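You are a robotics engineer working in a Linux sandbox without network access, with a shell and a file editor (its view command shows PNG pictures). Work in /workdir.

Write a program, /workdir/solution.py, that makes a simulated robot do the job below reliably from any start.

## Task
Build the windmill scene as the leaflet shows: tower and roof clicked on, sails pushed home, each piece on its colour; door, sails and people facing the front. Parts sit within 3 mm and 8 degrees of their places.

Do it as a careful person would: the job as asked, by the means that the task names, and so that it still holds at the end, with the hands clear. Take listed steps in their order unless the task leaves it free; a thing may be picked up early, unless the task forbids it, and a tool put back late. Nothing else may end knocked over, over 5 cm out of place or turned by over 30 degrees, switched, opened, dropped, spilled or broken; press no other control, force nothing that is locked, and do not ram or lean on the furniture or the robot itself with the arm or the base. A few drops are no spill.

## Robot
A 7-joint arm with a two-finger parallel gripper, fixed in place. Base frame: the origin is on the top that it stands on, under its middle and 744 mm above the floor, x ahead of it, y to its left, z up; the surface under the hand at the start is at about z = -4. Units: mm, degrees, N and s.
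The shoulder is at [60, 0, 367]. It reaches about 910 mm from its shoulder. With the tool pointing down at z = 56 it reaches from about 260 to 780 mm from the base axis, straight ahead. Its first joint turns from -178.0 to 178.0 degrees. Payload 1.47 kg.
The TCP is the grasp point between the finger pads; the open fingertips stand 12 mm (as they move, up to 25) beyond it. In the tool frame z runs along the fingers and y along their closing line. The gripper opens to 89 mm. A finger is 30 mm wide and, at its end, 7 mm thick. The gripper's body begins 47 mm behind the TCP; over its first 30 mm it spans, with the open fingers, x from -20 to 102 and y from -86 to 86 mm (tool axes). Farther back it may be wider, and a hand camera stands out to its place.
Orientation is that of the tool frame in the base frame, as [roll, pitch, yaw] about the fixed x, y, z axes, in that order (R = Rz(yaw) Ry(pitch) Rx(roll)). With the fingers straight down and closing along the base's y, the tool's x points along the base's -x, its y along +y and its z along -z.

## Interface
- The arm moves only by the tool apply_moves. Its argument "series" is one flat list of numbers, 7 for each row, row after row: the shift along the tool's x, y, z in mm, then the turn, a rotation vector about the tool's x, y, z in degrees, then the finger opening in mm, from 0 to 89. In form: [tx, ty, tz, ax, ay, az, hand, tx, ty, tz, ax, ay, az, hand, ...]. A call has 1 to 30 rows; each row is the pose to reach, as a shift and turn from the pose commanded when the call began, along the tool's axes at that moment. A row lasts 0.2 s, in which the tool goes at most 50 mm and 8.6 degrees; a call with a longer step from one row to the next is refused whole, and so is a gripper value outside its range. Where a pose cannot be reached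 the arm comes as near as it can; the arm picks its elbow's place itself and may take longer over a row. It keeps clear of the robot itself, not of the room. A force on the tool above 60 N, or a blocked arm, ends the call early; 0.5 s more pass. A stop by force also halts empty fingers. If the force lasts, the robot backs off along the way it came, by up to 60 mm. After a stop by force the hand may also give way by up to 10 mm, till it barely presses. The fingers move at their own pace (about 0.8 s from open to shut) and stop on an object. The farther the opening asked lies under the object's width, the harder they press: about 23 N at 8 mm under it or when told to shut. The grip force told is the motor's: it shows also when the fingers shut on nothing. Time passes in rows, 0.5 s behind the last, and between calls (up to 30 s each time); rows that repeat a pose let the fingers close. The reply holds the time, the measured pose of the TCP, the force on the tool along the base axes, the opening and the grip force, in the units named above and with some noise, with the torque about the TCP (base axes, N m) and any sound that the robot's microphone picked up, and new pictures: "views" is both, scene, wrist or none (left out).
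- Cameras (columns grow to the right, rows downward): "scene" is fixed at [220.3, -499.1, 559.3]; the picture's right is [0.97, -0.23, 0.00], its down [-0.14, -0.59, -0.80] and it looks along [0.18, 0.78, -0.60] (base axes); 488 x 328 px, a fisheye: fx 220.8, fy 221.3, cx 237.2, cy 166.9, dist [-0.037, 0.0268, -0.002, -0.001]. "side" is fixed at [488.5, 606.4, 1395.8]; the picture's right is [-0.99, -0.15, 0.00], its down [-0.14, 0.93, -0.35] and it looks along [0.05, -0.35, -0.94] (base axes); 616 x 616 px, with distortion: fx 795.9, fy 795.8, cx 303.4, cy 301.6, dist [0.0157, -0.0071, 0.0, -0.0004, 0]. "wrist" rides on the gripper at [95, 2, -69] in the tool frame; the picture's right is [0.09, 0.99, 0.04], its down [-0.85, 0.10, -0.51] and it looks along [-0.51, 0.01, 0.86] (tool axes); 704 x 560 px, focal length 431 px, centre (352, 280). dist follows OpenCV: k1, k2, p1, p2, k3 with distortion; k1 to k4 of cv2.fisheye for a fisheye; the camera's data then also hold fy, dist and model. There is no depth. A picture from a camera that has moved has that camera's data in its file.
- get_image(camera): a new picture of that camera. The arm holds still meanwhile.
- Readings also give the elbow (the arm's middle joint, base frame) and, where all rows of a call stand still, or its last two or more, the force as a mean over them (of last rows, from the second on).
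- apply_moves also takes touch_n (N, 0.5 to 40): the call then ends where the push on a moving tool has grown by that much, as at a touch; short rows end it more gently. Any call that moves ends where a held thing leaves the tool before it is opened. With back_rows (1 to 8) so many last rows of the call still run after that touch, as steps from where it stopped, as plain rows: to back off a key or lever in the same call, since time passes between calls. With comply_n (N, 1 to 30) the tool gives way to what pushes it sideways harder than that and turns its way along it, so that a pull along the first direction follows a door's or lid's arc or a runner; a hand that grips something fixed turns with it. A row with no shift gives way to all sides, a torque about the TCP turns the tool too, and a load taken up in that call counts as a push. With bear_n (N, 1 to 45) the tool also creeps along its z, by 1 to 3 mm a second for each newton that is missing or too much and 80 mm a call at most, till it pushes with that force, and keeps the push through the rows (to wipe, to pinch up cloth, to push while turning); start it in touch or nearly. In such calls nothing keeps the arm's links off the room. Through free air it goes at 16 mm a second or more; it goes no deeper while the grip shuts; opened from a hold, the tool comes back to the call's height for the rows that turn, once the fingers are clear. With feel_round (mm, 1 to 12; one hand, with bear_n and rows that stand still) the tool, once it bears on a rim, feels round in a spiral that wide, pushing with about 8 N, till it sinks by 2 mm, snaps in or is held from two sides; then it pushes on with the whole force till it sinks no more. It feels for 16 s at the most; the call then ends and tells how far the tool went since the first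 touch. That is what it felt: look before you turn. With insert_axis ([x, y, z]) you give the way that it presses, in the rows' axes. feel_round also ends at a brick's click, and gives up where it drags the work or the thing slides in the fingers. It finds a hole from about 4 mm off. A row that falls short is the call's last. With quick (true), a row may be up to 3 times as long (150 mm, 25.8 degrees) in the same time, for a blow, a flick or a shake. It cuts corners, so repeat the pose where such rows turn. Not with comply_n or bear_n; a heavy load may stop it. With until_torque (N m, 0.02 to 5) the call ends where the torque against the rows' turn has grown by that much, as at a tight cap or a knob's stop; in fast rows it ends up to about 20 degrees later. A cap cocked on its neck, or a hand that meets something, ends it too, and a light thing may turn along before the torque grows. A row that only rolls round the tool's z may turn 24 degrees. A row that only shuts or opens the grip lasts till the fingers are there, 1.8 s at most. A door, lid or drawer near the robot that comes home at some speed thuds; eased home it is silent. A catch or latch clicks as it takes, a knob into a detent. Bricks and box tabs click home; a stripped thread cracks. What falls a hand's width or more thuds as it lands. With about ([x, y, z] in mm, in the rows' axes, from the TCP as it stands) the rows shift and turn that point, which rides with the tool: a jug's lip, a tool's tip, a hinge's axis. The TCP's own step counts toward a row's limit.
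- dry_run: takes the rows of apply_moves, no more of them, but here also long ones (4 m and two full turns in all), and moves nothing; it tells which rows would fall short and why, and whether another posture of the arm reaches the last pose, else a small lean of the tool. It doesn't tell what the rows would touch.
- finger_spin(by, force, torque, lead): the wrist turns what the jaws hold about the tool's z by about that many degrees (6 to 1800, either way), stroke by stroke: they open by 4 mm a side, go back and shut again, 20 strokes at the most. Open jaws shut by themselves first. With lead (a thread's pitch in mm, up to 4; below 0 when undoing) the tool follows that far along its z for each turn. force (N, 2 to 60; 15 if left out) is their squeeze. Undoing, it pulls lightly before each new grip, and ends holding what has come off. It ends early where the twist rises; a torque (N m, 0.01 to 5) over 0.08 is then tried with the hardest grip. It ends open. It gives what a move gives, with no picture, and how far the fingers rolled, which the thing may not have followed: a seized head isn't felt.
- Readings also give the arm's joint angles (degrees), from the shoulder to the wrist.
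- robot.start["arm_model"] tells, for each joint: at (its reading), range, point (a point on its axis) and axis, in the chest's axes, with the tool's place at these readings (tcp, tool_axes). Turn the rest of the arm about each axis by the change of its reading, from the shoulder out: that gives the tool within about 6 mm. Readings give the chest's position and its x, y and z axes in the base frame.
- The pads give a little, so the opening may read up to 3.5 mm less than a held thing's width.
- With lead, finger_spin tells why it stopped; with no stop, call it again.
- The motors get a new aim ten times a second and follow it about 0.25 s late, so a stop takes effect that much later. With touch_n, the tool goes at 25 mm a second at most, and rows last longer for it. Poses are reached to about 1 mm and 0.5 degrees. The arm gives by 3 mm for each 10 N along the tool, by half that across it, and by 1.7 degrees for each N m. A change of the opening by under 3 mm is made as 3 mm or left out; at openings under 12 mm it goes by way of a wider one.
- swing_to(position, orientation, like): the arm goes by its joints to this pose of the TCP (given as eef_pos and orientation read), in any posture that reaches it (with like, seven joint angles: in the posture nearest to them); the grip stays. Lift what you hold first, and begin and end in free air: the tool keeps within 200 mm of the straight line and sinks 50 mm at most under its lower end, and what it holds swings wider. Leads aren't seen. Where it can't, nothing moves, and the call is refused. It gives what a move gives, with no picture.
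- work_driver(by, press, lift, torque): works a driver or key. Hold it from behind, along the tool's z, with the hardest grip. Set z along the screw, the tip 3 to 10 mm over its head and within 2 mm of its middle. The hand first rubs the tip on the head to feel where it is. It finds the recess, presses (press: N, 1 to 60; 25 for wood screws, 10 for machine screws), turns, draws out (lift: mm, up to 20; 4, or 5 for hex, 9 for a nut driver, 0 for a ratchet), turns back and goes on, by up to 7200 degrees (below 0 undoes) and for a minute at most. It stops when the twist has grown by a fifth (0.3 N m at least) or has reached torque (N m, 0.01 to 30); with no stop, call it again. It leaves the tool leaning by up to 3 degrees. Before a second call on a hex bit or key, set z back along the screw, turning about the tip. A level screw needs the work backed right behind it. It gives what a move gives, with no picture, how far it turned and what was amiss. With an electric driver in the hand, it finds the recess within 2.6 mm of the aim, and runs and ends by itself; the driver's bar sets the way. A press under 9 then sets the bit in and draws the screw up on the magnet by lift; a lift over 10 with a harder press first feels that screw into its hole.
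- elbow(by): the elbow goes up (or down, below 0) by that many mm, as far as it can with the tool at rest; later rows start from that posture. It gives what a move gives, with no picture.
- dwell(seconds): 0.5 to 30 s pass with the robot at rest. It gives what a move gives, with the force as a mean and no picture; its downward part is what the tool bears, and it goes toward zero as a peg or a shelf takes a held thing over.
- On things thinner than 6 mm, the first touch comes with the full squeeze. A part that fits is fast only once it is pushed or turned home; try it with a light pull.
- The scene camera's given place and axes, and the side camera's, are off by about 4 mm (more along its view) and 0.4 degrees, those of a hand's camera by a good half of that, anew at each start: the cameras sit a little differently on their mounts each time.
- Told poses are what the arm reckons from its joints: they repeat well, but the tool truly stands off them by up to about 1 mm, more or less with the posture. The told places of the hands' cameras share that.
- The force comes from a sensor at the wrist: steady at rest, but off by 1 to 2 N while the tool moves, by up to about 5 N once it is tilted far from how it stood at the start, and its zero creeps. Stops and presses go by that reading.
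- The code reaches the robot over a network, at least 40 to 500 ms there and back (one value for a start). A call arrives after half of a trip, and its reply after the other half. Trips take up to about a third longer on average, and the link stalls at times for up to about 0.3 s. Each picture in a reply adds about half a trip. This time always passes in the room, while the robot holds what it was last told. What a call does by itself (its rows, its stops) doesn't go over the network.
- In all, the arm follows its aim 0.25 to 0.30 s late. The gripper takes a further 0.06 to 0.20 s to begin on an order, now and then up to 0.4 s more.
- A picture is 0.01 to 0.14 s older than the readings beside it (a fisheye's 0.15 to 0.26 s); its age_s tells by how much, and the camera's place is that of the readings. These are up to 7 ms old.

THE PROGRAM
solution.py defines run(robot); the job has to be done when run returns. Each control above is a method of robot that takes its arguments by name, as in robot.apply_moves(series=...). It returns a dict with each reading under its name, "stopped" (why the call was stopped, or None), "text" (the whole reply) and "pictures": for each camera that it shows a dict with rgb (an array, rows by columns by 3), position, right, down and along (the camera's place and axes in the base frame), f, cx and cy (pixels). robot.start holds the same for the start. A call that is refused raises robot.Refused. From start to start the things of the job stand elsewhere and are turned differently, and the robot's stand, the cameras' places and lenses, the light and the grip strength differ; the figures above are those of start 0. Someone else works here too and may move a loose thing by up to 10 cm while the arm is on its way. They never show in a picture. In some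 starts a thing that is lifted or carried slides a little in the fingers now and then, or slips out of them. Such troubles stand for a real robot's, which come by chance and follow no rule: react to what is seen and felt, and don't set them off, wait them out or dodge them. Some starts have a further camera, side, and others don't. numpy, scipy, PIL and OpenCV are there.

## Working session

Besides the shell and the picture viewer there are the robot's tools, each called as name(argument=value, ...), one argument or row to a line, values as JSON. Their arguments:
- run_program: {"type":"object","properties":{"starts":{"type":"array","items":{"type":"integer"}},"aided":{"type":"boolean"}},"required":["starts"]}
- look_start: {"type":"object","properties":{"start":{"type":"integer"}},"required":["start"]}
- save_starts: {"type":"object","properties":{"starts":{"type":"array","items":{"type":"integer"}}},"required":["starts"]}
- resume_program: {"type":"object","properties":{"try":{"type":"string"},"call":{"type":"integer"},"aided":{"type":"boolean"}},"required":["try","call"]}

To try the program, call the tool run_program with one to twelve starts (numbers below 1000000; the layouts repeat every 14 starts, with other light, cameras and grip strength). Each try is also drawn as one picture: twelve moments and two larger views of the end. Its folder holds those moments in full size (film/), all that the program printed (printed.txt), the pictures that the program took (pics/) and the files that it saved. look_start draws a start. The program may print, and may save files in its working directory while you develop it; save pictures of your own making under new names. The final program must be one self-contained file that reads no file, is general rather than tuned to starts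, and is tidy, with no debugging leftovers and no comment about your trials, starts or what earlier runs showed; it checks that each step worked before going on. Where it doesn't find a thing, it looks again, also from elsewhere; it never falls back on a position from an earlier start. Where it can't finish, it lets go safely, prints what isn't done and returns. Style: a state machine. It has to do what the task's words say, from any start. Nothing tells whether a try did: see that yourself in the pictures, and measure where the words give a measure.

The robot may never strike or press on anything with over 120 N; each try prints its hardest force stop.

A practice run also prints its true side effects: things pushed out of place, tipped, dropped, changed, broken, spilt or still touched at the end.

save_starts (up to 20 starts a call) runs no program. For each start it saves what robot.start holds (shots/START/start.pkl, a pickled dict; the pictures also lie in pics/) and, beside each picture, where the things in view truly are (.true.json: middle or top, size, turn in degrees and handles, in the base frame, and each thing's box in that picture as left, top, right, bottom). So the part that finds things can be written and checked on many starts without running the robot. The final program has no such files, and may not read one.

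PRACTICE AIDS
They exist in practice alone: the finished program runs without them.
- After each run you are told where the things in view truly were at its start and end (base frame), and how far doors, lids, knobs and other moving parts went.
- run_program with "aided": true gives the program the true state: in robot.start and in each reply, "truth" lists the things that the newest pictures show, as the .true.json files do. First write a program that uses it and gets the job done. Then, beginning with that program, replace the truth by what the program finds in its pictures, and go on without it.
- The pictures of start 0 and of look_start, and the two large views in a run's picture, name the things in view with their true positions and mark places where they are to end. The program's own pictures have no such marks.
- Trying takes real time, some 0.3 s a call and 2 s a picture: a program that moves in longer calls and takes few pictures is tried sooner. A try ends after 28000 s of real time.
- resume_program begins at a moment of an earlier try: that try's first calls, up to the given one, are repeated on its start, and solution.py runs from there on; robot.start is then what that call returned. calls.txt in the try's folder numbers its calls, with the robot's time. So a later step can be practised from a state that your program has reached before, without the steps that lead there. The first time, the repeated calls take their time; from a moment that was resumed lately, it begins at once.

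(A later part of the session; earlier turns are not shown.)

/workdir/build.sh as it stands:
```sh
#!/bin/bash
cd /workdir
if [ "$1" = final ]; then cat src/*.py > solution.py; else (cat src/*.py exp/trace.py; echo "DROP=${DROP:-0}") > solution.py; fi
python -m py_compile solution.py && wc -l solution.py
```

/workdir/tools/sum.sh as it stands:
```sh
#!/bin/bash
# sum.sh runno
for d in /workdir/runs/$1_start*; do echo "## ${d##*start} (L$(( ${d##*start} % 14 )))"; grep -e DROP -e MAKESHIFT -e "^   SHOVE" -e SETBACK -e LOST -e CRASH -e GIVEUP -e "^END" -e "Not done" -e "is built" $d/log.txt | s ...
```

```bash
cd /workdir && ./build.sh final >/dev/null; diff tmp/final_a.py solution.py; ./build.sh; ls runs | tail -40; cat tools/dsum.sh; cat tools/endcheck.py; ls tmp/stop 2>/dev/null
```

```text
367c367,368
<     skins = [skin(grid, ["plaster"], True)]
---
>     label = sheet("linen", (-32.5, -wide - corner - 0.2, 2.3), 65 * X, 8.4 * Z)
>     skins = [skin(grid, ["plaster"], True), label]
678c679
< def sight(shape, views, pose, pivot, spread, reaches=(5, 3, 2)):
---
> def sight(shape, views, pose, pivot, spread, reaches=(5, 3, 2), least_seen=0.3):
685c686
<     return Sighting(pose, np.sqrt(fit.support * resemblance(shape, views, pose[None], 0.3)[0]))
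---
>     return Sighting(pose, np.sqrt(fit.support * resemblance(shape, views, pose[None], least_seen)[0]))
1017,1018c1018,1019
<         reaches = (5, 3, 2) if part.host else (10, 5, 3, 2)
<         pose, quality = sight(part.shape, views, pose, pose, [2, 2, 0.5, FIXED, FIXED, 1], reaches)
---
>         reaches, least_seen = ((5, 3, 2), 0.3) if part.host else ((10, 5, 3, 2), 0.06)
>         pose, quality = sight(part.shape, views, pose, pose, [2, 2, 0.5, FIXED, FIXED, 1], reaches, least_seen)
1732a1734
> HOME = 1.0                              # how proud the sails may be seen to stand without a further push
1749a1752
>     PUSH = auto()       # push sails that stand proud home
1932a1936,1938
>         if part.seated:
>             self.confirm_host(part.host, [view])
>             return
2105a2112,2113
>         if part.kind.spins and self.proud() > HOME and self.visits[State.PUSH] < 3:
>             return State.PUSH
2113a2122,2139
>     def proud(self):
>         """How far the seated part is short of home."""
>         return (origin(self.part.pose) - origin(self.scene.goal(self.part))) @ self.axis()
> 
>     def poise(self, tools, dislike, outward, opening, watched):
>         """Brings the fingertips 12 mm short of the handiest of some poses.  Gives its number, or None."""
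>         arm = self.arm
>         joints, cost = arm.appraise(tools, 50 * outward, self.scene.obstacles(self.part), opening)
>         best = np.argmin(cost + dislike + abs(joints - arm.joints).max(1) / 150)
>         if cost[best] == np.inf:
>             return None
>         arm.narrow_fingers(opening)
>         self.come_to(shift(50 * outward) @ tools[best], joints[best])
>         arm.set_fingers(opening)
>         self.confirm_host(watched, [self.eye.snap()])
>         arm.reach(shift(12 * outward) @ tools[best])
>         return best
> 
2115,2116c2141
<         arm, part = self.arm, self.part
<         height, opening = part.kind.press
---
>         part, (height, opening) = self.part, self.part.kind.press
2119,2121c2144
<         joints, cost = arm.appraise(tools, 50 * Z, self.scene.obstacles(part), opening)
<         best = np.argmin(cost + abs(pitches).repeat(len(SPINS)) / 2 + abs(joints - arm.joints).max(1) / 150)
<         if cost[best] == np.inf:
---
>         if self.poise(tools, abs(pitches).repeat(len(SPINS)) / 2, Z, opening, part) is None:
2123,2127d2145
<         arm.narrow_fingers(opening)
<         self.come_to(shift(50 * Z) @ tools[best], joints[best])
<         arm.set_fingers(opening)
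<         self.confirm_host(part, [self.eye.snap()])
<         arm.reach(shift(12 * Z) @ tools[best])
2145a2164,2173
>     def push(self):
>         """Pushes on the sails' knob with the shut fingertips."""
>         part, axis = self.part, self.axis()
>         tools = np.vstack([part.pose @ pinches(part.kind.height, p, 14 * np.sign(p), 0) for p in (-45, -30, 30, 45)])
>         if self.poise(tools, leaning(tools), axis, 0, part.host) is not None:
>             self.arm.move_by(-(self.proud() + 15) * axis, CREEP / 2, touch=LIGHT_TOUCH)
>             part.pose = self.scene.goal(part) @ turn(Z, yaw_of(inverse(self.scene.goal(part)) @ part.pose))
>             self.withdraw()
>         return State.CHECK
> 
2156,2158c2184,2185
<         joints, cost = arm.appraise(askew @ ends, rotate(askew, 50 * Z), scene.obstacles(part), 0)
<         best = np.argmin(cost + abs(joints - arm.joints).max(1) / 150)
<         if cost[best] == np.inf:
---
>         best = self.poise(askew @ ends, 0, rotate(askew, Z), 0, part.host)
>         if best is None:
2160,2163d2186
<         arm.narrow_fingers(0)
<         self.come_to(askew @ shift(50 * Z) @ ends[best], joints[best])
<         self.confirm_host(part.host, [self.eye.snap()])
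<         arm.reach(askew @ shift(8 * Z) @ ends[best])
2340 solution.py
030_start116
030_start117
030_start45
030_start48
030_start51
031_start52
031_start53
031_start54
031_start55
031_start56
031_start57
032_start56
033_start56
034_start56
035_start118
035_start119
035_start120
035_start121
035_start122
035_start123
035_start124
035_start125
035_start126
035_start127
036_start128
036_start129
036_start130
036_start131
036_start132
036_start133
036_start134
036_start135
036_start136
036_start137
036_start138
036_start139
037_start129
037_start131
037_start132
037_start134
W=${W:-2600} bash /workdir/tools/sum.sh $1 | sed -E 's/(seat|pick|park): the part slipped from the fingers/slip/g; s/LOST [a-z ]* recover\|//g; s/SHOVE \(.([0-9.]+)[^|]*/SHOVE \1/g; s/MAKESHIFT/MS/g; s/ is no longer where it was/ gone/g; s/there is //g; s/\.[0-9]//g; s/ +/ /g'
import numpy as np
F=-1.25
S={'lc':(-80.9,29.3),'rc':(80.9,29.3),'shep':(10.5,29.3+F),'drum':(45.7,29.3+F),'well':(65.6,-1.1),'sack':(-80.9,-29.3),'mill':(10.5,-29.3+F),'lav':(45.7,-29.3+F),'wat':(80.9,-29.3+F),'tower':(-36.5,20.5),'roof':(-36.5,20.5)}
m=np.array([complex(*v) for v in S.values()]); ZZ=np.array([35.7,35.7,24.1,24.1,11.7,16.4,24.1,24.1,24.1,36.5,87])
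def check(D):
    for s,d in D.items():
        h=d[0]; p=np.array([complex(*q[:2]) for q in d[2:]])-complex(*h[:2])
        if abs(p[0]-p[5])>abs(p[1]-p[5]): p[[0,1]]=p[[1,0]]
        k=(p@m.conj())/(m@m.conj()); sc=abs(k); sail=(complex(*d[1][:2])-complex(*d[-1][:2]))/k
        print(s,'worst xy %.1f mm, z %.1f mm'%(abs(p-k*m).max(),abs(np.array([q[2] for q in d[2:]])-h[2]-sc*ZZ).max()),'sails %.1f mm'%(sc*np.hypot(abs(sail+14.8j),(d[1][2]-h[2])/sc-80.6)))
```

```bash
cd /workdir && ls runs/037_start129 runs/036_start129; bash tools/dsum.sh 037; sed -n 535,560p runs/036_start129/calls.txt | cut -c1-160
```

```text
runs/036_start129:
calls.txt
film
film.png
pics
printed.txt
solution.py

runs/037_start129:
calls.txt
film
film.png
log.txt
pics
printed.txt
solution.py
views.pkl
## 129 (L3)
The scene is built.|END calls [591, 125] t 673 cpu 61|

## 131 (L5)
LOST hill confirm_host|seat: the hill gone|The scene is built.|END calls [617, 144] t 761 cpu 62|

## 132 (L6)
The scene is built.|END calls [526, 115] t 662 cpu 57|

## 134 (L8)
The scene is built.|END calls [557, 117] t 653 cpu 54|

535 827.7 s apply_moves
536 828.9 s apply_moves
537 830.1 s apply_moves
538 831.4 s apply_moves
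539 832.6 s apply_moves
540 833.8 s apply_moves
541 835.2 s apply_moves
542 836.6 s apply_moves
543 838.2 s swing_to
544 839.8 s apply_moves
545 839.9 s get_image
546 841.0 s swing_to
547 843.5 s swing_to
548 843.6 s get_image
549 846.8 s apply_moves
550 852.6 s swing_to
551 852.7 s get_image
552 853.6 s apply_moves
553 856.7 s swing_to
554 858.3 s apply_moves
555 858.4 s get_image
556 862.1 s swing_to
557 862.1 s get_image
558 865.5 s apply_moves
559 870.7 s swing_to
560 870.8 s get_image
```

resume_program(
  try="036_start129",
  call=548,
  aided=true,
)

```text
start 129: the program ran to its end; ended at 1530 s after 465 calls; force stops 0; side effects: none; picture: runs/038_start129/film.png
truly, at the start (base frame, mm): plaster hill middle [564.0, 73.0, 4.0], turned -143.0 degrees; sail cross middle [806.0, 279.0, 24.0], turned 106.0 degrees; clay cypress middle [377.0, -133.0, 51.0], turned -142.0 degrees; clay cypress middle [510.0, -290.0, 51.0], turned -100.0 degrees; brown shepherd figure middle [299.0, -256.0, 29.0], turned 165.0 degrees; red drummer figure middle [362.0, -259.0, 29.0], turned -161.0 degrees; clay well middle [425.0, -123.0, 7.0], turned -56.0 degrees; clay sack middle [509.0, -133.0, 16.0], turned -34.0 degrees; white miller figure middle [312.0, 46.0, 29.0], turned -95.0 degrees; purple lavender seller figure middle [258.0, -168.0, 29.0], turned -92.0 degrees; blue water carrier figure middle [212.0, -6.0, 29.0], turned 57.0 degrees; mill tower middle [500.0, 270.0, 21.0], turned 16.0 degrees; mill roof middle [677.0, 380.0, 28.0], turned 82.0 degrees
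truly, at the end (base frame, mm): plaster hill middle [563.0, 74.0, 4.0], turned -143.0 degrees; sail cross middle [622.0, 105.0, 150.0], turned 173.0 degrees; clay cypress middle [478.0, -56.0, 69.0], turned -176.0 degrees; clay cypress middle [711.0, 118.0, 69.0], turned -8.0 degrees; brown shepherd figure middle [578.0, 22.0, 47.0], turned -143.0 degrees; red drummer figure middle [528.0, -17.0, 47.0], turned -144.0 degrees; clay well middle [466.0, 4.0, 25.0], turned 136.0 degrees; clay sack middle [648.0, 204.0, 34.0], turned -119.0 degrees; white miller figure middle [515.0, 106.0, 47.0], turned -142.0 degrees; purple lavender seller figure middle [464.0, 68.0, 47.0], turned -142.0 degrees; blue water carrier figure middle [413.0, 30.0, 47.0], turned -143.0 degrees; mill tower middle [638.0, 83.0, 70.0], turned -144.0 degrees; mill roof middle [638.0, 83.0, 161.0], turned -143.0 degrees
```

```bash
cd /workdir && bash tools/dsum.sh 038; grep -n "==" runs/038_start129/log.txt | head -20; awk '/== CHECK sails/{f=1} /== INSPECT .*cypress/{if(f)exit} f' runs/038_start129/log.txt | cut -c1-200 | head -120
```

```text
## 129 (L3)
The scene is built.|END calls [465, 99] t 556 cpu 50|

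1:== MAP None call 0 t 0 cpu 1
44:== CHECK sails call 46 t 60 cpu 13
52:== PUSH sails call 51 t 67 cpu 14
63:== CHECK sails call 57 t 77 cpu 15
71:== INSPECT left cypress call 63 t 83 cpu 16
75:== PICK left cypress call 70 t 92 cpu 17
81:== SEAT left cypress call 79 t 107 cpu 21
108:== CHECK left cypress call 101 t 139 cpu 22
114:== INSPECT right cypress call 109 t 148 cpu 22
118:== PICK right cypress call 115 t 153 cpu 23
124:== SEAT right cypress call 126 t 165 cpu 23
150:== CHECK right cypress call 147 t 193 cpu 24
156:== INSPECT drummer call 153 t 198 cpu 24
161:== PICK drummer call 163 t 206 cpu 25
167:== SEAT drummer call 171 t 215 cpu 25
182:== CHECK drummer call 181 t 228 cpu 26
188:== PICK drummer call 188 t 234 cpu 26
194:== SEAT drummer call 198 t 246 cpu 27
212:== CHECK drummer call 210 t 262 cpu 27
218:== INSPECT shepherd call 217 t 269 cpu 28
== CHECK sails call 46 t 60 cpu 13
  pic 17 call 49 [529.8 257.  243.4] az 120 el 32
  pic 18 call 51 [419.8 124.7 266.2] az 180 el 32
   refit hill 2 q 0.67 [ 0.  -0.4 -0.1] [-0. -0. -0.]  ERR [-0.8 -0.5  0.8] yaw -0.1 tilt 0.0/0
   refit tower 2 q 0.45 [-0.   0.3  0.1] [ 0.  -0.  -1.6]  ERR [ 0.3 -0.8 -0.6] yaw -0.6 tilt 0.0/0
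   refit roof 2 q 0.59 [-0.3  0.3 -0. ] [-0.   0.   0.1]  ERR [ 0.8 -0.9  0.1] yaw -1.6 tilt 0.0/0
   measure_seated sails 2 True 0.36  ERR [ 0.2 -1.   0.1] yaw 33.4 tilt 91.7/92
   SITS sails False [ 1.6 -0.5  4.3] [1.8 2.  1.5]
== PUSH sails call 51 t 67 cpu 14
    52 apply_moves [-0.  0. -0.  0.  0. -0.  0.] at [530.6, 125.1, 250.1] F [0.77, 0.27, 0.07] w 0.0  
   gripped 0.0 of 20.6
   gripped 0.0 of 20.6
  pic 19 call 54 [479.9 285.2 136.8] az 131 el 15
   refit hill 1 q 0.56 [-0.   1.2 -0.4] [-0. -0.  0.]  ERR [-0.1 -1.4  0.4] yaw -0.0 tilt 0.0/0
   refit tower 1 q 0.49 [-0.  -0.6  0.3] [-0. -0. -0.]  ERR [ 0.7 -1.2 -0.8] yaw -0.6 tilt 0.0/0
   refit roof 0 q 0.00 [0. 0. 0.] [0. 0. 0.]  ERR [ 1.2 -1.3 -0. ] yaw -1.6 tilt 0.0/0
    55 apply_moves [-26.   -1.3  27.7  -0.    0.   -0.    0. ] at [572.9, 169.3, 154.2] F [0.27, 0.08, 0.29] w 0.0  
    56 apply_moves [-13.3  -0.7  14.1  -0.    0.   -0.    0. ] at [582.2, 156.9, 154.7] F [-0.4, 0.7, 0.5] w 0.0 stopped in row 28: tou 
    57 apply_moves [ 36.5   1.8 -38.9   0.    0.    0.    0. ] at [551.0, 200.4, 154.1] F [0.2, 0.0, 0.6] w 0.0  
== CHECK sails call 57 t 77 cpu 15
  pic 20 call 60 [531.7 257.1 243.7] az 120 el 32
  pic 21 call 63 [421.3 124.8 265.7] az -180 el 32
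   refit hill 2 q 0.60 [-0.  -1.1  0.1] [ 0.  -0.  -0.1]  ERR [-0.7 -0.5  0.5] yaw -0.1 tilt 0.0/0
   refit tower 2 q 0.44 [ 0.2  0.9 -0.4] [-0.  -0.  -0.4]  ERR [ 0.4 -0.2 -1.1] yaw -1.0 tilt 0.0/0
   refit roof 2 q 0.62 [-0.   0.1  0.3] [-0.  -0.   0.1]  ERR [ 0.9 -0.4 -0. ] yaw -1.9 tilt 0.0/0
   measure_seated sails 2 True 0.36  ERR [ 0.1 -1.2 -1. ] yaw -25.7 tilt 91.9/92
   SITS sails True [ 1.7 -0.6 -0.2] [ 1.9  2.2 -0.4]
```

run_program(
  starts=[111,115,51,46,108,119,131,134],
  aided=true,
)

```text
start 111: the program ran to its end; ended at 939 s after 583 calls; force stops 0; side effects: none; picture: runs/039_start111/film.png
truly, at the start (base frame, mm): plaster hill middle [310.0, 337.0, 6.0], turned -91.0 degrees; sail cross middle [392.0, 656.0, 32.0], turned -179.0 degrees; clay cypress middle [338.0, 29.0, 53.0], turned -65.0 degrees; clay cypress middle [478.0, 54.0, 53.0], turned -54.0 degrees; brown shepherd figure middle [262.0, -82.0, 32.0], turned 27.0 degrees; red drummer figure middle [413.0, 98.0, 32.0], turned 15.0 degrees; clay well middle [441.0, 287.0, 9.0], turned -30.0 degrees; clay sack middle [309.0, -62.0, 18.0], turned -3.0 degrees; white miller figure middle [182.0, 40.0, 32.0], turned 138.0 degrees; purple lavender seller figure middle [464.0, -25.0, 32.0], turned -74.0 degrees; blue water carrier figure middle [395.0, -43.0, 32.0], turned 121.0 degrees; mill tower middle [98.0, 421.0, 23.0], turned 113.0 degrees; mill roof middle [221.0, 576.0, 30.0], turned -6.0 degrees; leaflet middle [568.0, 336.0, 130.0], turned -88.0 degrees; sail holder middle [342.0, 586.0, 18.0], turned -76.0 degrees
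truly, at the end (base frame, mm): plaster hill middle [310.0, 337.0, 6.0], turned -91.0 degrees; sail cross middle [321.0, 404.0, 153.0], turned -151.0 degrees; clay cypress middle [365.0, 484.0, 71.0], turned -78.0 degrees; clay cypress middle [363.0, 190.0, 71.0], turned 55.0 degrees; brown shepherd figure middle [362.0, 317.0, 50.0], turned -92.0 degrees; red drummer figure middle [361.0, 253.0, 50.0], turned -90.0 degrees; clay well middle [308.0, 218.0, 27.0], turned -83.0 degrees; clay sack middle [258.0, 486.0, 36.0], turned 177.0 degrees; white miller figure middle [256.0, 319.0, 50.0], turned -90.0 degrees; purple lavender seller figure middle [254.0, 255.0, 50.0], turned -91.0 degrees; blue water carrier figure middle [253.0, 190.0, 50.0], turned -90.0 degrees; mill tower middle [348.0, 403.0, 73.0], turned -89.0 degrees; mill roof middle [348.0, 403.0, 165.0], turned -91.0 degrees

start 115: the program ran to its end; ended at 1273 s after 758 calls; force stops 0; side effects: none; picture: runs/039_start115/film.png
truly, at the start (base frame, mm): plaster hill middle [564.0, 73.0, 4.0], turned -143.0 degrees; sail cross middle [796.0, 278.0, 24.0], turned 104.0 degrees; clay cypress middle [377.0, -133.0, 51.0], turned -142.0 degrees; clay cypress middle [510.0, -290.0, 51.0], turned -100.0 degrees; brown shepherd figure middle [300.0, -256.0, 29.0], turned 165.0 degrees; red drummer figure middle [363.0, -259.0, 29.0], turned -161.0 degrees; clay well middle [425.0, -123.0, 7.0], turned -56.0 degrees; clay sack middle [509.0, -133.0, 16.0], turned -34.0 degrees; white miller figure middle [312.0, 46.0, 29.0], turned -95.0 degrees; purple lavender seller figure middle [258.0, -168.0, 29.0], turned -92.0 degrees; blue water carrier figure middle [212.0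, -5.0, 29.0], turned 57.0 degrees; mill tower middle [500.0, 270.0, 21.0], turned 16.0 degrees; mill roof middle [676.0, 380.0, 28.0], turned 82.0 degrees; leaflet middle [724.0, -136.0, 129.0], turned -139.0 degrees
truly, at the end (base frame, mm): plaster hill middle [564.0, 73.0, 4.0], turned -143.0 degrees; sail cross middle [623.0, 105.0, 150.0], turned 8.0 degrees; clay cypress middle [713.0, 118.0, 69.0], turned -156.0 degrees; clay cypress middle [478.0, -56.0, 69.0], turned 26.0 degrees; brown shepherd figure middle [579.0, 21.0, 47.0], turned -143.0 degrees; red drummer figure middle [529.0, -17.0, 47.0], turned -143.0 degrees; clay well middle [468.0, 5.0, 25.0], turned 134.0 degrees; clay sack middle [650.0, 202.0, 34.0], turned -129.0 degrees; white miller figure middle [516.0, 106.0, 47.0], turned -143.0 degrees; purple lavender seller figure middle [465.0, 68.0, 47.0], turned -144.0 degrees; blue water carrier figure middle [414.0, 31.0, 47.0], turned -143.0 degrees; mill tower middle [639.0, 83.0, 70.0], turned -143.0 degrees; mill roof middle [639.0, 83.0, 161.0], turned -144.0 degrees

start 51: the program ran to its end; ended at 1281 s after 762 calls; force stops 0; side effects: none; picture: runs/039_start51/film.png
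truly, at the start (base frame, mm): plaster hill middle [486.0, 142.0, 4.0], turned -129.0 degrees; sail cross middle [708.0, 319.0, 36.0], turned -131.0 degrees; clay cypress middle [364.0, -151.0, 48.0], turned -115.0 degrees; clay cypress middle [434.0, -291.0, 48.0], turned -123.0 degrees; brown shepherd figure middle [478.0, -103.0, 28.0], turned -54.0 degrees; red drummer figure middle [299.0, 276.0, 28.0], turned -119.0 degrees; clay well middle [210.0, 119.0, 7.0], turned 48.0 degrees; clay sack middle [336.0, 138.0, 15.0], turned 158.0 degrees; white miller figure middle [418.0, 329.0, 28.0], turned 94.0 degrees; purple lavender seller figure middle [293.0, -44.0, 28.0], turned -81.0 degrees; blue water carrier figure middle [320.0, 214.0, 28.0], turned 130.0 degrees; mill tower middle [452.0, 429.0, 20.0], turned 175.0 degrees; mill roof middle [589.0, 353.0, 27.0], turned -34.0 degrees
truly, at the end (base frame, mm): plaster hill middle [486.0, 142.0, 4.0], turned -129.0 degrees; sail cross middle [533.0, 185.0, 144.0], turned 51.0 degrees; clay cypress middle [438.0, 1.0, 66.0], turned -89.0 degrees; clay cypress middle [614.0, 220.0, 66.0], turned -145.0 degrees; brown shepherd figure middle [513.0, 97.0, 45.0], turned -129.0 degrees; red drummer figure middle [474.0, 49.0, 45.0], turned -130.0 degrees; clay well middle [413.0, 54.0, 24.0], turned 152.0 degrees; clay sack middle [535.0, 284.0, 32.0], turned -46.0 degrees; white miller figure middle [434.0, 162.0, 45.0], turned -129.0 degrees; purple lavender seller figure middle [397.0, 114.0, 45.0], turned -128.0 degrees; blue water carrier figure middle [358.0, 67.0, 45.0], turned -128.0 degrees; mill tower middle [554.0, 169.0, 67.0], turned -129.0 degrees; mill roof middle [554.0, 169.0, 155.0], turned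 -128.0 degrees

start 46: the program ran to its end; ended at 1018 s after 522 calls; force stops 0; side effects: none; picture: runs/039_start46/film.png
truly, at the start (base frame, mm): plaster hill middle [454.0, 29.0, 3.0], turned -130.0 degrees; sail cross middle [694.0, 244.0, 38.0], turned -152.0 degrees; clay cypress middle [215.0, -56.0, 51.0], turned -169.0 degrees; clay cypress middle [330.0, -245.0, 51.0], turned -113.0 degrees; brown shepherd figure middle [323.0, -189.0, 29.0], turned 114.0 degrees; red drummer figure middle [213.0, -208.0, 29.0], turned 40.0 degrees; clay well middle [230.0, -253.0, 7.0], turned -91.0 degrees; clay sack middle [190.0, -351.0, 15.0], turned -109.0 degrees; white miller figure middle [407.0, -208.0, 29.0], turned -160.0 degrees; purple lavender seller figure middle [289.0, -273.0, 29.0], turned 145.0 degrees; blue water carrier figure middle [327.0, 149.0, 29.0], turned 67.0 degrees; mill tower middle [382.0, 243.0, 21.0], turned -71.0 degrees; mill roof middle [593.0, 456.0, 28.0], turned -139.0 degrees; leaflet middle [635.0, -142.0, 120.0], turned -129.0 degrees
truly, at the end (base frame, mm): plaster hill middle [454.0, 29.0, 3.0], turned -130.0 degrees; sail cross middle [505.0, 74.0, 152.0], turned 51.0 degrees; clay cypress middle [591.0, 109.0, 69.0], turned -118.0 degrees; clay cypress middle [401.0, -120.0, 69.0], turned 24.0 degrees; brown shepherd figure middle [482.0, -20.0, 48.0], turned -130.0 degrees; red drummer figure middle [440.0, -70.0, 48.0], turned -129.0 degrees; clay well middle [376.0, -63.0, 25.0], turned -133.0 degrees; clay sack middle [508.0, 179.0, 34.0], turned 35.0 degrees; white miller figure middle [400.0, 50.0, 48.0], turned -128.0 degrees; purple lavender seller figure middle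 [358.0, 0.0, 48.0], turned -130.0 degrees; blue water carrier figure middle [317.0, -49.0, 48.0], turned -129.0 degrees; mill tower middle [526.0, 56.0, 71.0], turned -131.0 degrees; mill roof middle [526.0, 56.0, 164.0], turned -129.0 degrees

start 108: the program ran to its end; ended at 1078 s after 561 calls; force stops 0; side effects: none; picture: runs/039_start108/film.png
truly, at the start (base frame, mm): plaster hill middle [507.0, 115.0, 5.0], turned -134.0 degrees; sail cross middle [707.0, 325.0, 38.0], turned -35.0 degrees; clay cypress middle [367.0, -129.0, 50.0], turned -148.0 degrees; clay cypress middle [197.0, -151.0, 50.0], turned -115.0 degrees; brown shepherd figure middle [289.0, -24.0, 30.0], turned -92.0 degrees; red drummer figure middle [321.0, -99.0, 30.0], turned 88.0 degrees; clay well middle [255.0, 69.0, 8.0], turned 79.0 degrees; clay sack middle [507.0, -231.0, 16.0], turned 46.0 degrees; white miller figure middle [213.0, -51.0, 30.0], turned -58.0 degrees; purple lavender seller figure middle [340.0, -173.0, 30.0], turned -90.0 degrees; blue water carrier figure middle [430.0, -172.0, 30.0], turned 147.0 degrees; mill tower middle [461.0, 297.0, 21.0], turned -161.0 degrees; mill roof middle [553.0, 440.0, 28.0], turned -113.0 degrees; leaflet middle [674.0, -26.0, 122.0], turned -133.0 degrees
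truly, at the end (base frame, mm): plaster hill middle [511.0, 114.0, 5.0], turned -136.0 degrees; sail cross middle [562.0, 151.0, 146.0], turned -83.0 degrees; clay cypress middle [446.0, -22.0, 67.0], turned -165.0 degrees; clay cypress middle [648.0, 176.0, 67.0], turned -27.0 degrees; brown shepherd figure middle [532.0, 66.0, 47.0], turned -137.0 degrees; red drummer figure middle [488.0, 22.0, 47.0], turned -137.0 degrees; clay well middle [428.0, 35.0, 26.0], turned -179.0 degrees; clay sack middle [576.0, 249.0, 34.0], turned -75.0 degrees; white miller figure middle [460.0, 138.0, 47.0], turned -136.0 degrees; purple lavender seller figure middle [416.0, 95.0, 47.0], turned -136.0 degrees; blue water carrier figure middle [373.0, 52.0, 47.0], turned -136.0 degrees; mill tower middle [581.0, 133.0, 69.0], turned -136.0 degrees; mill roof middle [581.0, 133.0, 157.0], turned -135.0 degrees

start 119: the program ran to its end; ended at 981 s after 626 calls; force stops 0; side effects: none; picture: runs/039_start119/film.png
truly, at the start (base frame, mm): plaster hill middle [187.0, 452.0, 6.0], turned -2.0 degrees; sail cross middle [404.0, 659.0, 40.0], turned 68.0 degrees; clay cypress middle [202.0, 277.0, 53.0], turned -107.0 degrees; clay cypress middle [438.0, 20.0, 53.0], turned -117.0 degrees; brown shepherd figure middle [231.0, 49.0, 32.0], turned 175.0 degrees; red drummer figure middle [342.0, 57.0, 32.0], turned 6.0 degrees; clay well middle [368.0, 270.0, 9.0], turned -53.0 degrees; clay sack middle [251.0, -55.0, 18.0], turned 152.0 degrees; white miller figure middle [435.0, 256.0, 32.0], turned 170.0 degrees; purple lavender seller figure middle [344.0, 217.0, 32.0], turned -110.0 degrees; blue water carrier figure middle [110.0, 253.0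, 32.0], turned -106.0 degrees; mill tower middle [218.0, 717.0, 23.0], turned 179.0 degrees; mill roof middle [191.0, 609.0, 30.0], turned -26.0 degrees; leaflet middle [584.0, 312.0, 135.0], turned -94.0 degrees; sail holder middle [404.0, 659.0, 18.0], turned -85.0 degrees
truly, at the end (base frame, mm): plaster hill middle [187.0, 452.0, 6.0], turned -2.0 degrees; sail cross middle [121.0, 465.0, 155.0], turned 147.0 degrees; clay cypress middle [339.0, 501.0, 72.0], turned -178.0 degrees; clay cypress middle [40.0, 511.0, 72.0], turned 21.0 degrees; brown shepherd figure middle [209.0, 504.0, 50.0], turned -4.0 degrees; red drummer figure middle [274.0, 502.0, 50.0], turned -1.0 degrees; clay well middle [309.0, 447.0, 27.0], turned 129.0 degrees; clay sack middle [37.0, 402.0, 36.0], turned 122.0 degrees; white miller figure middle [204.0, 395.0, 50.0], turned -2.0 degrees; purple lavender seller figure middle [270.0, 393.0, 50.0], turned -2.0 degrees; blue water carrier figure middle [335.0, 392.0, 50.0], turned -1.0 degrees; mill tower middle [121.0, 492.0, 73.0], turned -4.0 degrees; mill roof middle [121.0, 492.0, 167.0], turned 0.0 degrees

start 131: the program ran to its end; ended at 827 s after 516 calls; force stops 0; side effects: none; picture: runs/039_start131/film.png
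truly, at the start (base frame, mm): plaster hill middle [502.0, 255.0, 6.0], turned 133.0 degrees; sail cross middle [805.0, 324.0, 36.0], turned -85.0 degrees; clay cypress middle [396.0, -94.0, 47.0], turned -152.0 degrees; clay cypress middle [271.0, 54.0, 47.0], turned -159.0 degrees; brown shepherd figure middle [460.0, 69.0, 29.0], turned 58.0 degrees; red drummer figure middle [227.0, -211.0, 29.0], turned -115.0 degrees; clay well middle [246.0, -28.0, 9.0], turned 166.0 degrees; clay sack middle [391.0, -160.0, 17.0], turned 1.0 degrees; white miller figure middle [331.0, -59.0, 29.0], turned -68.0 degrees; purple lavender seller figure middle [554.0, -1.0, 29.0], turned 130.0 degrees; blue water carrier figure middle [368.0, 133.0, 29.0], turned 175.0 degrees; mill tower middle [603.0, 404.0, 21.0], turned -162.0 degrees; mill roof middle [699.0, 537.0, 27.0], turned -90.0 degrees; leaflet middle [676.0, -93.0, 130.0], turned -136.0 degrees
truly, at the end (base frame, mm): plaster hill middle [502.0, 255.0, 6.0], turned 132.0 degrees; sail cross middle [534.0, 206.0, 134.0], turned 23.0 degrees; clay cypress middle [381.0, 318.0, 63.0], turned -60.0 degrees; clay cypress middle [555.0, 129.0, 63.0], turned 142.0 degrees; brown shepherd figure middle [458.0, 237.0, 45.0], turned 132.0 degrees; red drummer figure middle [421.0, 278.0, 45.0], turned 131.0 degrees; clay well middle [433.0, 332.0, 25.0], turned -169.0 degrees; clay sack middle [622.0, 191.0, 32.0], turned 99.0 degrees; white miller figure middle [527.0, 300.0, 45.0], turned 132.0 degrees; purple lavender seller figure middle [489.0, 341.0, 45.0], turned 133.0 degrees; blue water carrier figure middle [451.0, 382.0, 45.0], turned 132.0 degrees; mill tower middle [517.0, 190.0, 65.0], turned 133.0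 degrees; mill roof middle [517.0, 190.0, 145.0], turned 132.0 degrees

start 134: the program ran to its end; ended at 1043 s after 634 calls; force stops 0; side effects: none; picture: runs/039_start134/film.png
truly, at the start (base frame, mm): plaster hill middle [373.0, 332.0, 6.0], turned -92.0 degrees; sail cross middle [513.0, 601.0, 24.0], turned -179.0 degrees; clay cypress middle [266.0, 62.0, 48.0], turned -113.0 degrees; clay cypress middle [209.0, 156.0, 48.0], turned -123.0 degrees; brown shepherd figure middle [355.0, -32.0, 29.0], turned 176.0 degrees; red drummer figure middle [402.0, -120.0, 29.0], turned 78.0 degrees; clay well middle [282.0, -135.0, 9.0], turned 113.0 degrees; clay sack middle [414.0, 19.0, 17.0], turned -80.0 degrees; white miller figure middle [428.0, 102.0, 29.0], turned 28.0 degrees; purple lavender seller figure middle [294.0, -73.0, 29.0], turned -132.0 degrees; blue water carrier figure middle [359.0, 91.0, 29.0], turned -132.0 degrees; mill tower middle [330.0, 614.0, 21.0], turned -7.0 degrees; mill roof middle [201.0, 314.0, 28.0], turned 5.0 degrees; leaflet middle [607.0, 255.0, 124.0], turned -93.0 degrees
truly, at the end (base frame, mm): plaster hill middle [376.0, 332.0, 6.0], turned -92.0 degrees; sail cross middle [387.0, 392.0, 139.0], turned 130.0 degrees; clay cypress middle [429.0, 464.0, 65.0], turned -39.0 degrees; clay cypress middle [419.0, 197.0, 65.0], turned -100.0 degrees; brown shepherd figure middle [422.0, 313.0, 46.0], turned -92.0 degrees; red drummer figure middle [420.0, 255.0, 46.0], turned -91.0 degrees; clay well middle [370.0, 224.0, 25.0], turned -43.0 degrees; clay sack middle [332.0, 467.0, 33.0], turned 118.0 degrees; white miller figure middle [325.0, 317.0, 46.0], turned -92.0 degrees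; purple lavender seller figure middle [323.0, 258.0, 46.0], turned -90.0 degrees; blue water carrier figure middle [321.0, 200.0, 46.0], turned -91.0 degrees; mill tower middle [411.0, 391.0, 66.0], turned -92.0 degrees; mill roof middle [411.0, 391.0, 150.0], turned -92.0 degrees
```

```bash
cd /workdir; bash tools/dsum.sh 039; for d in runs/039_*; do echo $d $(grep -E "^== (PUSH|TRIM|PRESS|SHOVE|PARK)" $d/log.txt | awk '{print $2":"$3}' | tr '\n' ' '); done; for d in runs/039_*; do echo $d; grep "SITS sails" $d/log.txt; done
```

```text
## 108 (L10)
LOST well watch|inspect: the well gone|The scene is built.|END calls [561, 128] t 797 cpu 73|

## 111 (L13)
The scene is built.|END calls [583, 126] t 724 cpu 69|

## 115 (L3)
The scene is built.|END calls [758, 176] t 945 cpu 86|

## 119 (L7)
The scene is built.|END calls [626, 136] t 746 cpu 76|

## 131 (L5)
The scene is built.|END calls [516, 116] t 652 cpu 57|

## 134 (L8)
slip|The scene is built.|END calls [633, 140] t 779 cpu 69|

## 46 (L4)
The scene is built.|END calls [521, 115] t 751 cpu 65|

## 51 (L9)
LOST hill seat|seat: the shepherd does not go in|The scene is built.|END calls [761, 175] t 1102 cpu 79|

runs/039_start108 PARK:tower PRESS:tower PRESS:roof
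runs/039_start111 PARK:tower PRESS:tower PRESS:roof PARK:drummer
runs/039_start115 PARK:tower PRESS:tower PRESS:roof PUSH:sails TRIM:sails TRIM:sails TRIM:sails TRIM:sails TRIM:sails PUSH:sails TRIM:sails TRIM:sails TRIM:sails PUSH:sails TRIM:sails TRIM:sails
runs/039_start119 PARK:tower PRESS:tower PRESS:roof PARK:shepherd
runs/039_start131 PARK:tower PRESS:tower PRESS:roof
runs/039_start134 PARK:tower PARK:tower PRESS:tower PRESS:roof
runs/039_start46 PARK:tower PRESS:tower PRESS:roof
runs/039_start51 PARK:tower PRESS:tower PRESS:roof PUSH:sails TRIM:sails TRIM:sails PARK:shepherd TRIM:sails TRIM:sails TRIM:sails
runs/039_start108
   SITS sails True [ 0.  -0.7 -0.2] [ 1.7 -0.2  0.6]
   SITS sails True [ 0.1 -1.1 -0.3] [ 1.6 -0.4  1.4]
runs/039_start111
   SITS sails True [ 0.9 -0.4 -0.2] [-0.3  1.6 -0.4]
   SITS sails True [ 0.9 -0.3 -0.3] [-0.5  1.6 -1. ]
runs/039_start115
   SITS sails False [ 0.3 -1.   2.6] [ 0.6  1.7 -1.9]
   SITS sails True [ 0.3 -0.7  0.8] [ 0.9  1.9 -2.7]
   SITS sails False [ 1.2  0.3 -0.2] [-0.6  1.8 -9.1]
   SITS sails False [0.6 0.3 0.2] [-0.4  1.9 -9. ]
   SITS sails True [0.6 0.3 0.2] [-0.4  1.9 -9. ]
   SITS sails False [0.7 1.  0.6] [ -1.1   1.8 -11.6]
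   SITS sails True [0.7 1.  0.6] [ -1.1   1.8 -11.6]
   SITS sails False [ 0.9 -0.5  0.5] [0.3 1.9 8.2]
   SITS sails True [ 0.9 -0.5  0.5] [0.3 1.9 8.2]
   SITS sails False [ 1.1 -0.6  0.3] [0.6 2.2 9.4]
   SITS sails True [ 1.1 -0.6  0.3] [0.6 2.2 9.4]
   SITS sails False [ 0.6 -0.6  0.9] [ 0.4  2.2 10.2]
   SITS sails True [ 0.6 -0.6  0.9] [ 0.4  2.2 10.2]
   SITS sails False [ 0.3 -0.6  1.6] [0.4 1.8 9.3]
   SITS sails False [ 0.7 -0.9  0.2] [1.  1.9 9.3]
   SITS sails True [ 0.7 -0.9  0.2] [1.  1.9 9.3]
   SITS sails False [ 0.7 -0.6  0.9] [0.9 1.7 6.6]
   SITS sails True [ 0.7 -0.6  0.9] [0.9 1.7 6.6]
   SITS sails False [0.9 0.9 0.9] [ -0.2   1.8 -18.7]
   SITS sails True [0.9 0.9 0.9] [ -0.2   1.8 -18.7]
   SITS sails False [ 1.  -0.6  1.1] [ 0.6  2.  10.5]
   SITS sails False [ 1.  -1.  -0.2] [1.4 1.8 9.9]
   SITS sails True [ 1.  -1.  -0.2] [1.4 1.8 9.9]
   SITS sails False [ 0.7 -0.7  0.3] [1.  1.9 9.9]
   SITS sails True [ 0.7 -0.7  0.3] [1.  1.9 9.9]
   SITS sails True [ 0.1 -0.4  1.4] [ 0.9  1.8 -3.3]
   SITS sails True [ 1.  -0.2  0. ] [ 0.6  1.7 -3.5]
runs/039_start119
   SITS sails True [ 0.1 -0.   0.7] [-0.   1.7 -0.9]
   SITS sails True [ 1.   0.7 -0.4] [-0.5  1.7 -2.8]
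runs/039_start131
   SITS sails True [-0.3  0.5 -0.4] [-1.5 -0.5  0.3]
   SITS sails True [-0.1  0.8 -0.5] [-1.6 -0.3  0.6]
runs/039_start134
   SITS sails True [ 0.3 -0.7  0.1] [1.8 0.5 0.4]
   SITS sails True [ 0.8 -0.5  0.1] [2.  0.4 1.9]
runs/039_start46
   SITS sails True [-0.5 -0.8  0.3] [ 1.7 -0.  -1.2]
   SITS sails True [-0.1 -1.1  0.2] [ 1.5  0.4 -3. ]
runs/039_start51
   SITS sails False [-0.2 -0.5  1.9] [ 1.9 -0.   7.5]
   SITS sails False [-0.4 -0.5  0. ] [ 1.8 -0.4  9.1]
   SITS sails True [-0.4 -0.5  0. ] [ 1.8 -0.4  9.1]
   SITS sails False [ 0.2 -0.3 -0.4] [  1.7   0.2 -15.3]
   SITS sails True [ 0.2 -0.3 -0.4] [  1.7   0.2 -15.3]
   SITS sails True [-0.9 -0.4 -0.1] [ 1.6 -0.5  2.2]
   SITS sails False [-1.2 -0.6 -0.5] [ 1.9 -0.9  8.9]
   SITS sails False [-1.4 -0.5  0. ] [ 1.6 -1.3  9. ]
   SITS sails True [-1.4 -0.5  0. ] [ 1.6 -1.3  9. ]
   SITS sails False [-1.2 -0.6 -0.1] [ 1.6 -1.2  7.6]
   SITS sails True [-1.2 -0.6 -0.1] [ 1.6 -1.2  7.6]
   SITS sails False [ 0.1 -0.6 -0.1] [  1.6   0.2 -22.2]
   SITS sails True [ 0.1 -0.6 -0.1] [  1.6   0.2 -22.2]
   SITS sails True [-1.  -0.5  0.2] [ 1.6 -0.9  2.7]
   SITS sails True [-0.8 -0.6 -0.4] [ 1.7 -0.2  2.5]
```

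```bash
cd /workdir && awk '/== REVIEW/{f=1} f' runs/039_start115/log.txt | grep -vE "refit|pic [0-9]|gripped" | grep -vE "(measure_seated|SITS) (left|right|drummer|shepherd|sack|well|water|lav|miller|tower|roof)" | cut -c1-190 | head -130
```

```text
== REVIEW miller call 578 t 726 cpu 63
   measure_seated sails 4 True 0.56  ERR [0.  0.3 1.1] yaw 0.9 tilt 91.8/92
   SITS sails False [ 1.2  0.3 -0.2] [-0.6  1.8 -9.1]
== CHECK sails call 588 t 738 cpu 65
   measure_seated sails 2 True 0.49  ERR [ 0.4 -0.6  0.5] yaw -0.2 tilt 91.9/92
   SITS sails False [0.6 0.3 0.2] [-0.4  1.9 -9. ]
   SITS sails True [0.6 0.3 0.2] [-0.4  1.9 -9. ]
== TRIM sails call 594 t 745 cpu 66
    595 apply_moves [ 0.  0.  0.  0. -0.  0.  0.] at [530.5, 123.8, 247.8] F [-0.59, 0.01, -0.36] w 0.0  
    598 apply_moves [ 0. -0. 38.  0. -0. -0.  0.] at [649.8, 140.6, 255.3] F [-0.37, 0.27, -0.42] w 0.0  
    599 apply_moves [ 4.2 12.  22.3  8.4 -3.2  0.3  0. ] at [664.9, 151.4, 238.1] F [1.84, 2.79, 3.72] w 0.0  
    600 apply_moves [ -7.6 -20.6 -57.6  -8.4   3.2  -0.3   0. ] at [645.2, 137.2, 292.3] F [-0.6, 0.1, -0.2] w 0.0  
== CHECK sails call 600 t 755 cpu 67
   measure_seated sails 2 True 0.51  ERR [ 0.6 -0.2  0.7] yaw -0.5 tilt 91.9/92
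   SITS sails False [0.7 1.  0.6] [ -1.1   1.8 -11.6]
   SITS sails True [0.7 1.  0.6] [ -1.1   1.8 -11.6]
== TRIM sails call 606 t 761 cpu 68
    607 apply_moves [ 0.  0.  0.  0. -0.  0.  0.] at [531.2, 123.1, 247.3] F [-0.63, 0.01, -0.66] w 0.0  
    610 apply_moves [ 0.  0. 38.  0. -0.  0.  0.] at [643.4, 137.4, 256.9] F [-0.36, 0.02, -0.45] w 0.0  
    611 apply_moves [11.2 16.1 32.1 12.5 -9.3  0.5  0. ] at [664.9, 152.8, 231.0] F [-0.51, 0.05, -0.35] w 0.0  
    612 apply_moves [-22.2 -30.5 -62.3 -12.5   9.3  -0.5   0. ] at [634.6, 130.8, 292.8] F [-0.6, 0.1, -0.7] w 0.0  
== CHECK sails call 612 t 769 cpu 68
   measure_seated sails 2 True 0.46  ERR [ 0.3 -0.8  0.5] yaw 0.7 tilt 91.9/92
   SITS sails False [ 0.9 -0.5  0.5] [0.3 1.9 8.2]
   SITS sails True [ 0.9 -0.5  0.5] [0.3 1.9 8.2]
== TRIM sails call 618 t 774 cpu 69
    619 apply_moves [ 0.  0. -0.  0. -0.  0.  0.] at [529.9, 122.9, 247.4] F [-0.51, 0.08, -0.46] w 0.0  
    623 apply_moves [-0. -0. 38. -0.  0. -0.  0.] at [591.5, 100.4, 267.1] F [-0.47, 0.04, -0.58] w 0.0  
    624 apply_moves [ -8.4 -11.3  19.4  -6.7   4.8  -0.3   0. ] at [580.9, 93.4, 256.1] F [-1.2, 0.1, 1.3] w 0.0 stopped in row 18: tou 
    625 apply_moves [  9.   12.4 -50.6   4.8  -3.4   0.2   0. ] at [593.8, 103.3, 304.5] F [-0.3, 0.1, -0.8] w 0.0  
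== CHECK sails call 625 t 784 cpu 70
   measure_seated sails 2 True 0.45  ERR [ 0.1 -0.7  0.7] yaw 1.3 tilt 92.2/92
   SITS sails False [ 1.1 -0.6  0.3] [0.6 2.2 9.4]
   SITS sails True [ 1.1 -0.6  0.3] [0.6 2.2 9.4]
== TRIM sails call 631 t 790 cpu 71
    632 apply_moves [ 0. -0.  0.  0. -0.  0.  0.] at [531.1, 123.4, 247.4] F [-0.61, 0.16, -0.43] w 0.0  
    637 apply_moves [-0.  0. 38.  0.  0.  0.  0.] at [594.4, 104.2, 267.9] F [-0.44, 0.3, -0.61] w 0.0  
    638 apply_moves [-12.6 -16.9  25.9 -10.8   7.6  -0.5   0. ] at [578.8, 92.4, 254.8] F [-1.7, 0.0, 2.5] w 0.0 stopped in row 24: tou 
    639 apply_moves [ 14.   19.3 -53.2   7.6  -5.4   0.4   0. ] at [599.6, 107.7, 304.4] F [-0.6, 0.4, -0.4] w 0.0  
== CHECK sails call 639 t 801 cpu 71
   measure_seated sails 2 True 0.45  ERR [ 0.2 -0.8  0.7] yaw 1.5 tilt 92.2/92
   SITS sails False [ 0.6 -0.6  0.9] [ 0.4  2.2 10.2]
   SITS sails True [ 0.6 -0.6  0.9] [ 0.4  2.2 10.2]
== TRIM sails call 645 t 806 cpu 72
    646 apply_moves [ 0.  0.  0.  0. -0.  0.  0.] at [530.9, 123.7, 247.2] F [-0.65, 0.17, -0.46] w 0.0  
    651 apply_moves [-0.  0. 38.  0.  0. -0.  0.] at [598.0, 106.2, 267.8] F [-0.39, 0.31, -0.56] w 0.0  
    652 apply_moves [-10.1 -24.6  33.5 -16.8   6.3  -0.7   0. ] at [577.6, 91.2, 252.9] F [-2.8, -0.4, 3.6] w 0.0 stopped in row 22: tou 
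    653 apply_moves [ 11.1  28.7 -55.7  11.5  -4.3   0.5   0. ] at [605.9, 112.3, 303.7] F [-0.7, 0.2, -0.5] w 0.0  
== CHECK sails call 653 t 817 cpu 73
   measure_seated sails 2 True 0.44  ERR [ 0.5 -0.7  0.7] yaw -0.5 tilt 91.9/92
   SITS sails False [ 0.3 -0.6  1.6] [0.4 1.8 9.3]
== PUSH sails call 658 t 823 cpu 74
    659 apply_moves [ 0. -0.  0.  0. -0.  0.  0.] at [531.0, 123.9, 246.7] F [-0.69, 0.1, -0.33] w 0.0  
    662 apply_moves [-26.    0.3  27.7  -0.    0.    0.    0. ] at [579.7, 167.5, 154.6] F [-0.82, 0.19, -0.48] w 0.0  
    663 apply_moves [-11.4   0.2  12.1  -0.    0.    0.    0. ] at [586.5, 159.1, 154.2] F [-1.5, 1.0, -0.4] w 0.0 stopped in row 23: tou 
    664 apply_moves [ 33.3  -0.4 -35.5   0.   -0.   -0.    0. ] at [558.4, 197.9, 154.6] F [-0.9, 0.4, -0.6] w 0.0  
== CHECK sails call 664 t 832 cpu 74
   measure_seated sails 2 True 0.45  ERR [ 0.5 -1.   0.9] yaw -0.2 tilt 91.9/92
   SITS sails False [ 0.7 -0.9  0.2] [1.  1.9 9.3]
   SITS sails True [ 0.7 -0.9  0.2] [1.  1.9 9.3]
== TRIM sails call 670 t 838 cpu 76
    671 apply_moves [ 0. -0.  0.  0. -0.  0.  0.] at [532.3, 121.6, 247.3] F [-0.76, 0.34, -0.55] w 0.0  
    676 apply_moves [-0.  0. 38.  0.  0. -0.  0.] at [598.8, 106.7, 266.4] F [-0.68, 0.39, -0.72] w 0.0  
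    677 apply_moves [-10.6 -26.3  38.9 -19.5   7.1  -0.7   0. ] at [583.1, 94.5, 255.6] F [-1.3, 0.3, 0.8] w 0.0 stopped in row 16: tou 
    678 apply_moves [  8.   21.  -53.1   9.1  -3.3   0.3   0. ] at [608.6, 113.6, 302.5] F [-0.7, 0.4, -0.6] w 0.0  
== CHECK sails call 678 t 848 cpu 76
   measure_seated sails 2 True 0.46  ERR [ 0.2 -0.4  0.7] yaw -0.8 tilt 91.8/92
   SITS sails False [ 0.7 -0.6  0.9] [0.9 1.7 6.6]
   SITS sails True [ 0.7 -0.6  0.9] [0.9 1.7 6.6]
== TRIM sails call 683 t 853 cpu 77
    684 apply_moves [ 0. -0.  0.  0. -0.  0.  0.] at [531.7, 123.5, 247.2] F [-0.64, 0.25, -0.61] w 0.0  
    689 apply_moves [-0.  0. 38.  0.  0. -0.  0.] at [595.8, 104.8, 265.1] F [-0.67, 0.32, -0.8] w 0.0  
    690 apply_moves [-10.1 -25.2  39.7 -19.5   7.1  -0.6   0. ] at [563.5, 80.9, 237.6] F [-0.6, 0.2, -0.53] w 0.0  
    691 apply_moves [ 18.5  49.5 -63.1  19.5  -7.1   0.6   0. ] at [606.6, 111.4, 300.4] F [-0.8, 0.4, -0.6] w 0.0  
== CHECK sails call 691 t 863 cpu 77
   measure_seated sails 2 True 0.49  ERR [ 0.4 -1.   0.6] yaw -0.3 tilt 91.8/92
   SITS sails False [0.9 0.9 0.9] [ -0.2   1.8 -18.7]
   SITS sails True [0.9 0.9 0.9] [ -0.2   1.8 -18.7]
== TRIM sails call 696 t 868 cpu 78
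    697 apply_moves [ 0.  0.  0.  0. -0.  0.  0.] at [531.2, 124.2, 247.4] F [-0.66, 0.29, -0.58] w 0.0  
    700 apply_moves [ 0.  0. 38. -0.  0.  0.  0.] at [633.7, 130.3, 260.6] F [-0.65, 0.44, -0.79] w 0.0  
    701 apply_moves [ 14.1  20.6  36.9  15.7 -11.5   0.6   0. ] at [662.7, 151.0, 234.4] F [-0.68, 0.31, -0.66] w 0.0  
    702 apply_moves [-28.2 -39.4 -62.3 -15.7  11.5  -0.6   0. ] at [622.4, 123.0, 295.9] F [-0.6, 1.0, -0.5] w 0.0  
== CHECK sails call 702 t 877 cpu 79
   measure_seated sails 2 True 0.44  ERR [-0.  -1.   0.6] yaw 0.3 tilt 92.0/92
   SITS sails False [ 1.  -0.6  1.1] [ 0.6  2.  10.5]
== PUSH sails call 708 t 882 cpu 80
    709 apply_moves [ 0.  0.  0.  0. -0.  0.  0.] at [530.4, 123.4, 247.1] F [-0.74, 0.22, -0.73] w 0.0  
    712 apply_moves [-25.9   0.5  27.8   0.   -0.    0.    0. ] at [579.8, 168.5, 153.9] F [-0.72, 0.11, -0.79] w 0.0  
    713 apply_moves [-11.    0.2  11.8   0.   -0.    0.    0. ] at [587.3, 159.6, 154.4] F [-1.6, 1.0, -0.7] w 0.0 stopped in row 24: tou 
    714 apply_moves [ 33.9  -0.7 -36.3   0.   -0.    0.    0. ] at [557.1, 199.3, 154.4] F [-0.8, 0.2, -0.8] w 0.0  
== CHECK sails call 714 t 891 cpu 80
   measure_seated sails 2 True 0.45  ERR [ 0.6 -1.1  0.7] yaw 0.4 tilt 91.9/92
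   SITS sails False [ 1.  -1.  -0.2] [1.4 1.8 9.9]
   SITS sails True [ 1.  -1.  -0.2] [1.4 1.8 9.9]
== TRIM sails call 720 t 897 cpu 81
    721 apply_moves [ 0.  0.  0.  0. -0.  0.  0.] at [530.4, 122.5, 248.6] F [-0.75, 0.29, -0.69] w 0.0  
    726 apply_moves [ 0. -0. 38. -0. -0.  0.  0.] at [597.4, 105.3, 268.0] F [-0.69, 0.55, -0.99] w 0.0  
    727 apply_moves [ -9.  -23.4  31.2 -15.6   5.5  -0.6   0. ] at [574.6, 89.2, 250.2] F [-1.8, -0.2, 1.7] w 0.0 stopped in row 26: tou 
    728 apply_moves [ 12.1  33.1 -57.1  12.9  -4.6   0.5   0. ] at [605.4, 111.4, 304.3] F [-1.1, 0.5, -1.1] w 0.0  
== CHECK sails call 728 t 908 cpu 81
   measure_seated sails 2 True 0.45  ERR [ 0.8 -1.2  0.5] yaw -0.2 tilt 91.9/92
   SITS sails False [ 0.7 -0.7  0.3] [1.  1.9 9.9]
   SITS sails True [ 0.7 -0.7  0.3] [1.  1.9 9.9]
== TRIM sails call 734 t 913 cpu 82
    735 apply_moves [ 0. -0. -0.  0. -0.  0.  0.] at [532.0, 123.1, 246.9] F [-0.76, 0.37, -0.68] w 0.0  
    740 apply_moves [-0.  0. 38.  0. -0. -0.  0.] at [599.8, 106.6, 266.6] F [-0.76, 0.47, -1.15] w 0.0  
    741 apply_moves [-10.5 -26.5  38.3 -19.3   7.   -0.7   0. ] at [582.2, 94.2, 253.2] F [-0.9, 0.3, -0.5] w 0.0 stopped in row 17: tou 
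    742 apply_moves [  9.2  24.4 -54.4  10.3  -3.7   0.4   0. ] at [610.0, 114.6, 303.1] F [-1.0, 0.6, -1.3] w 0.0  
== CHECK sails call 742 t 924 cpu 82
   measure_seated sails 2 True 0.5  ERR [ 0.1 -1.  -0.4] yaw -1.7 tilt 91.8/92
   SITS sails True [ 0.1 -0.4  1.4] [ 0.9  1.8 -3.3]
== REVIEW sails call 747 t 930 cpu 84
   measure_seated sails 4 True 0.56  ERR [ 0.1 -0.5  0. ] yaw 1.2 tilt 91.7/92
   SITS sails True [ 1.  -0.2  0. ] [ 0.6  1.7 -3.5]
== FINISH sails call 756 t 942 cpu 86
The scene is built.
END calls [758, 176] t 945 cpu 86
```

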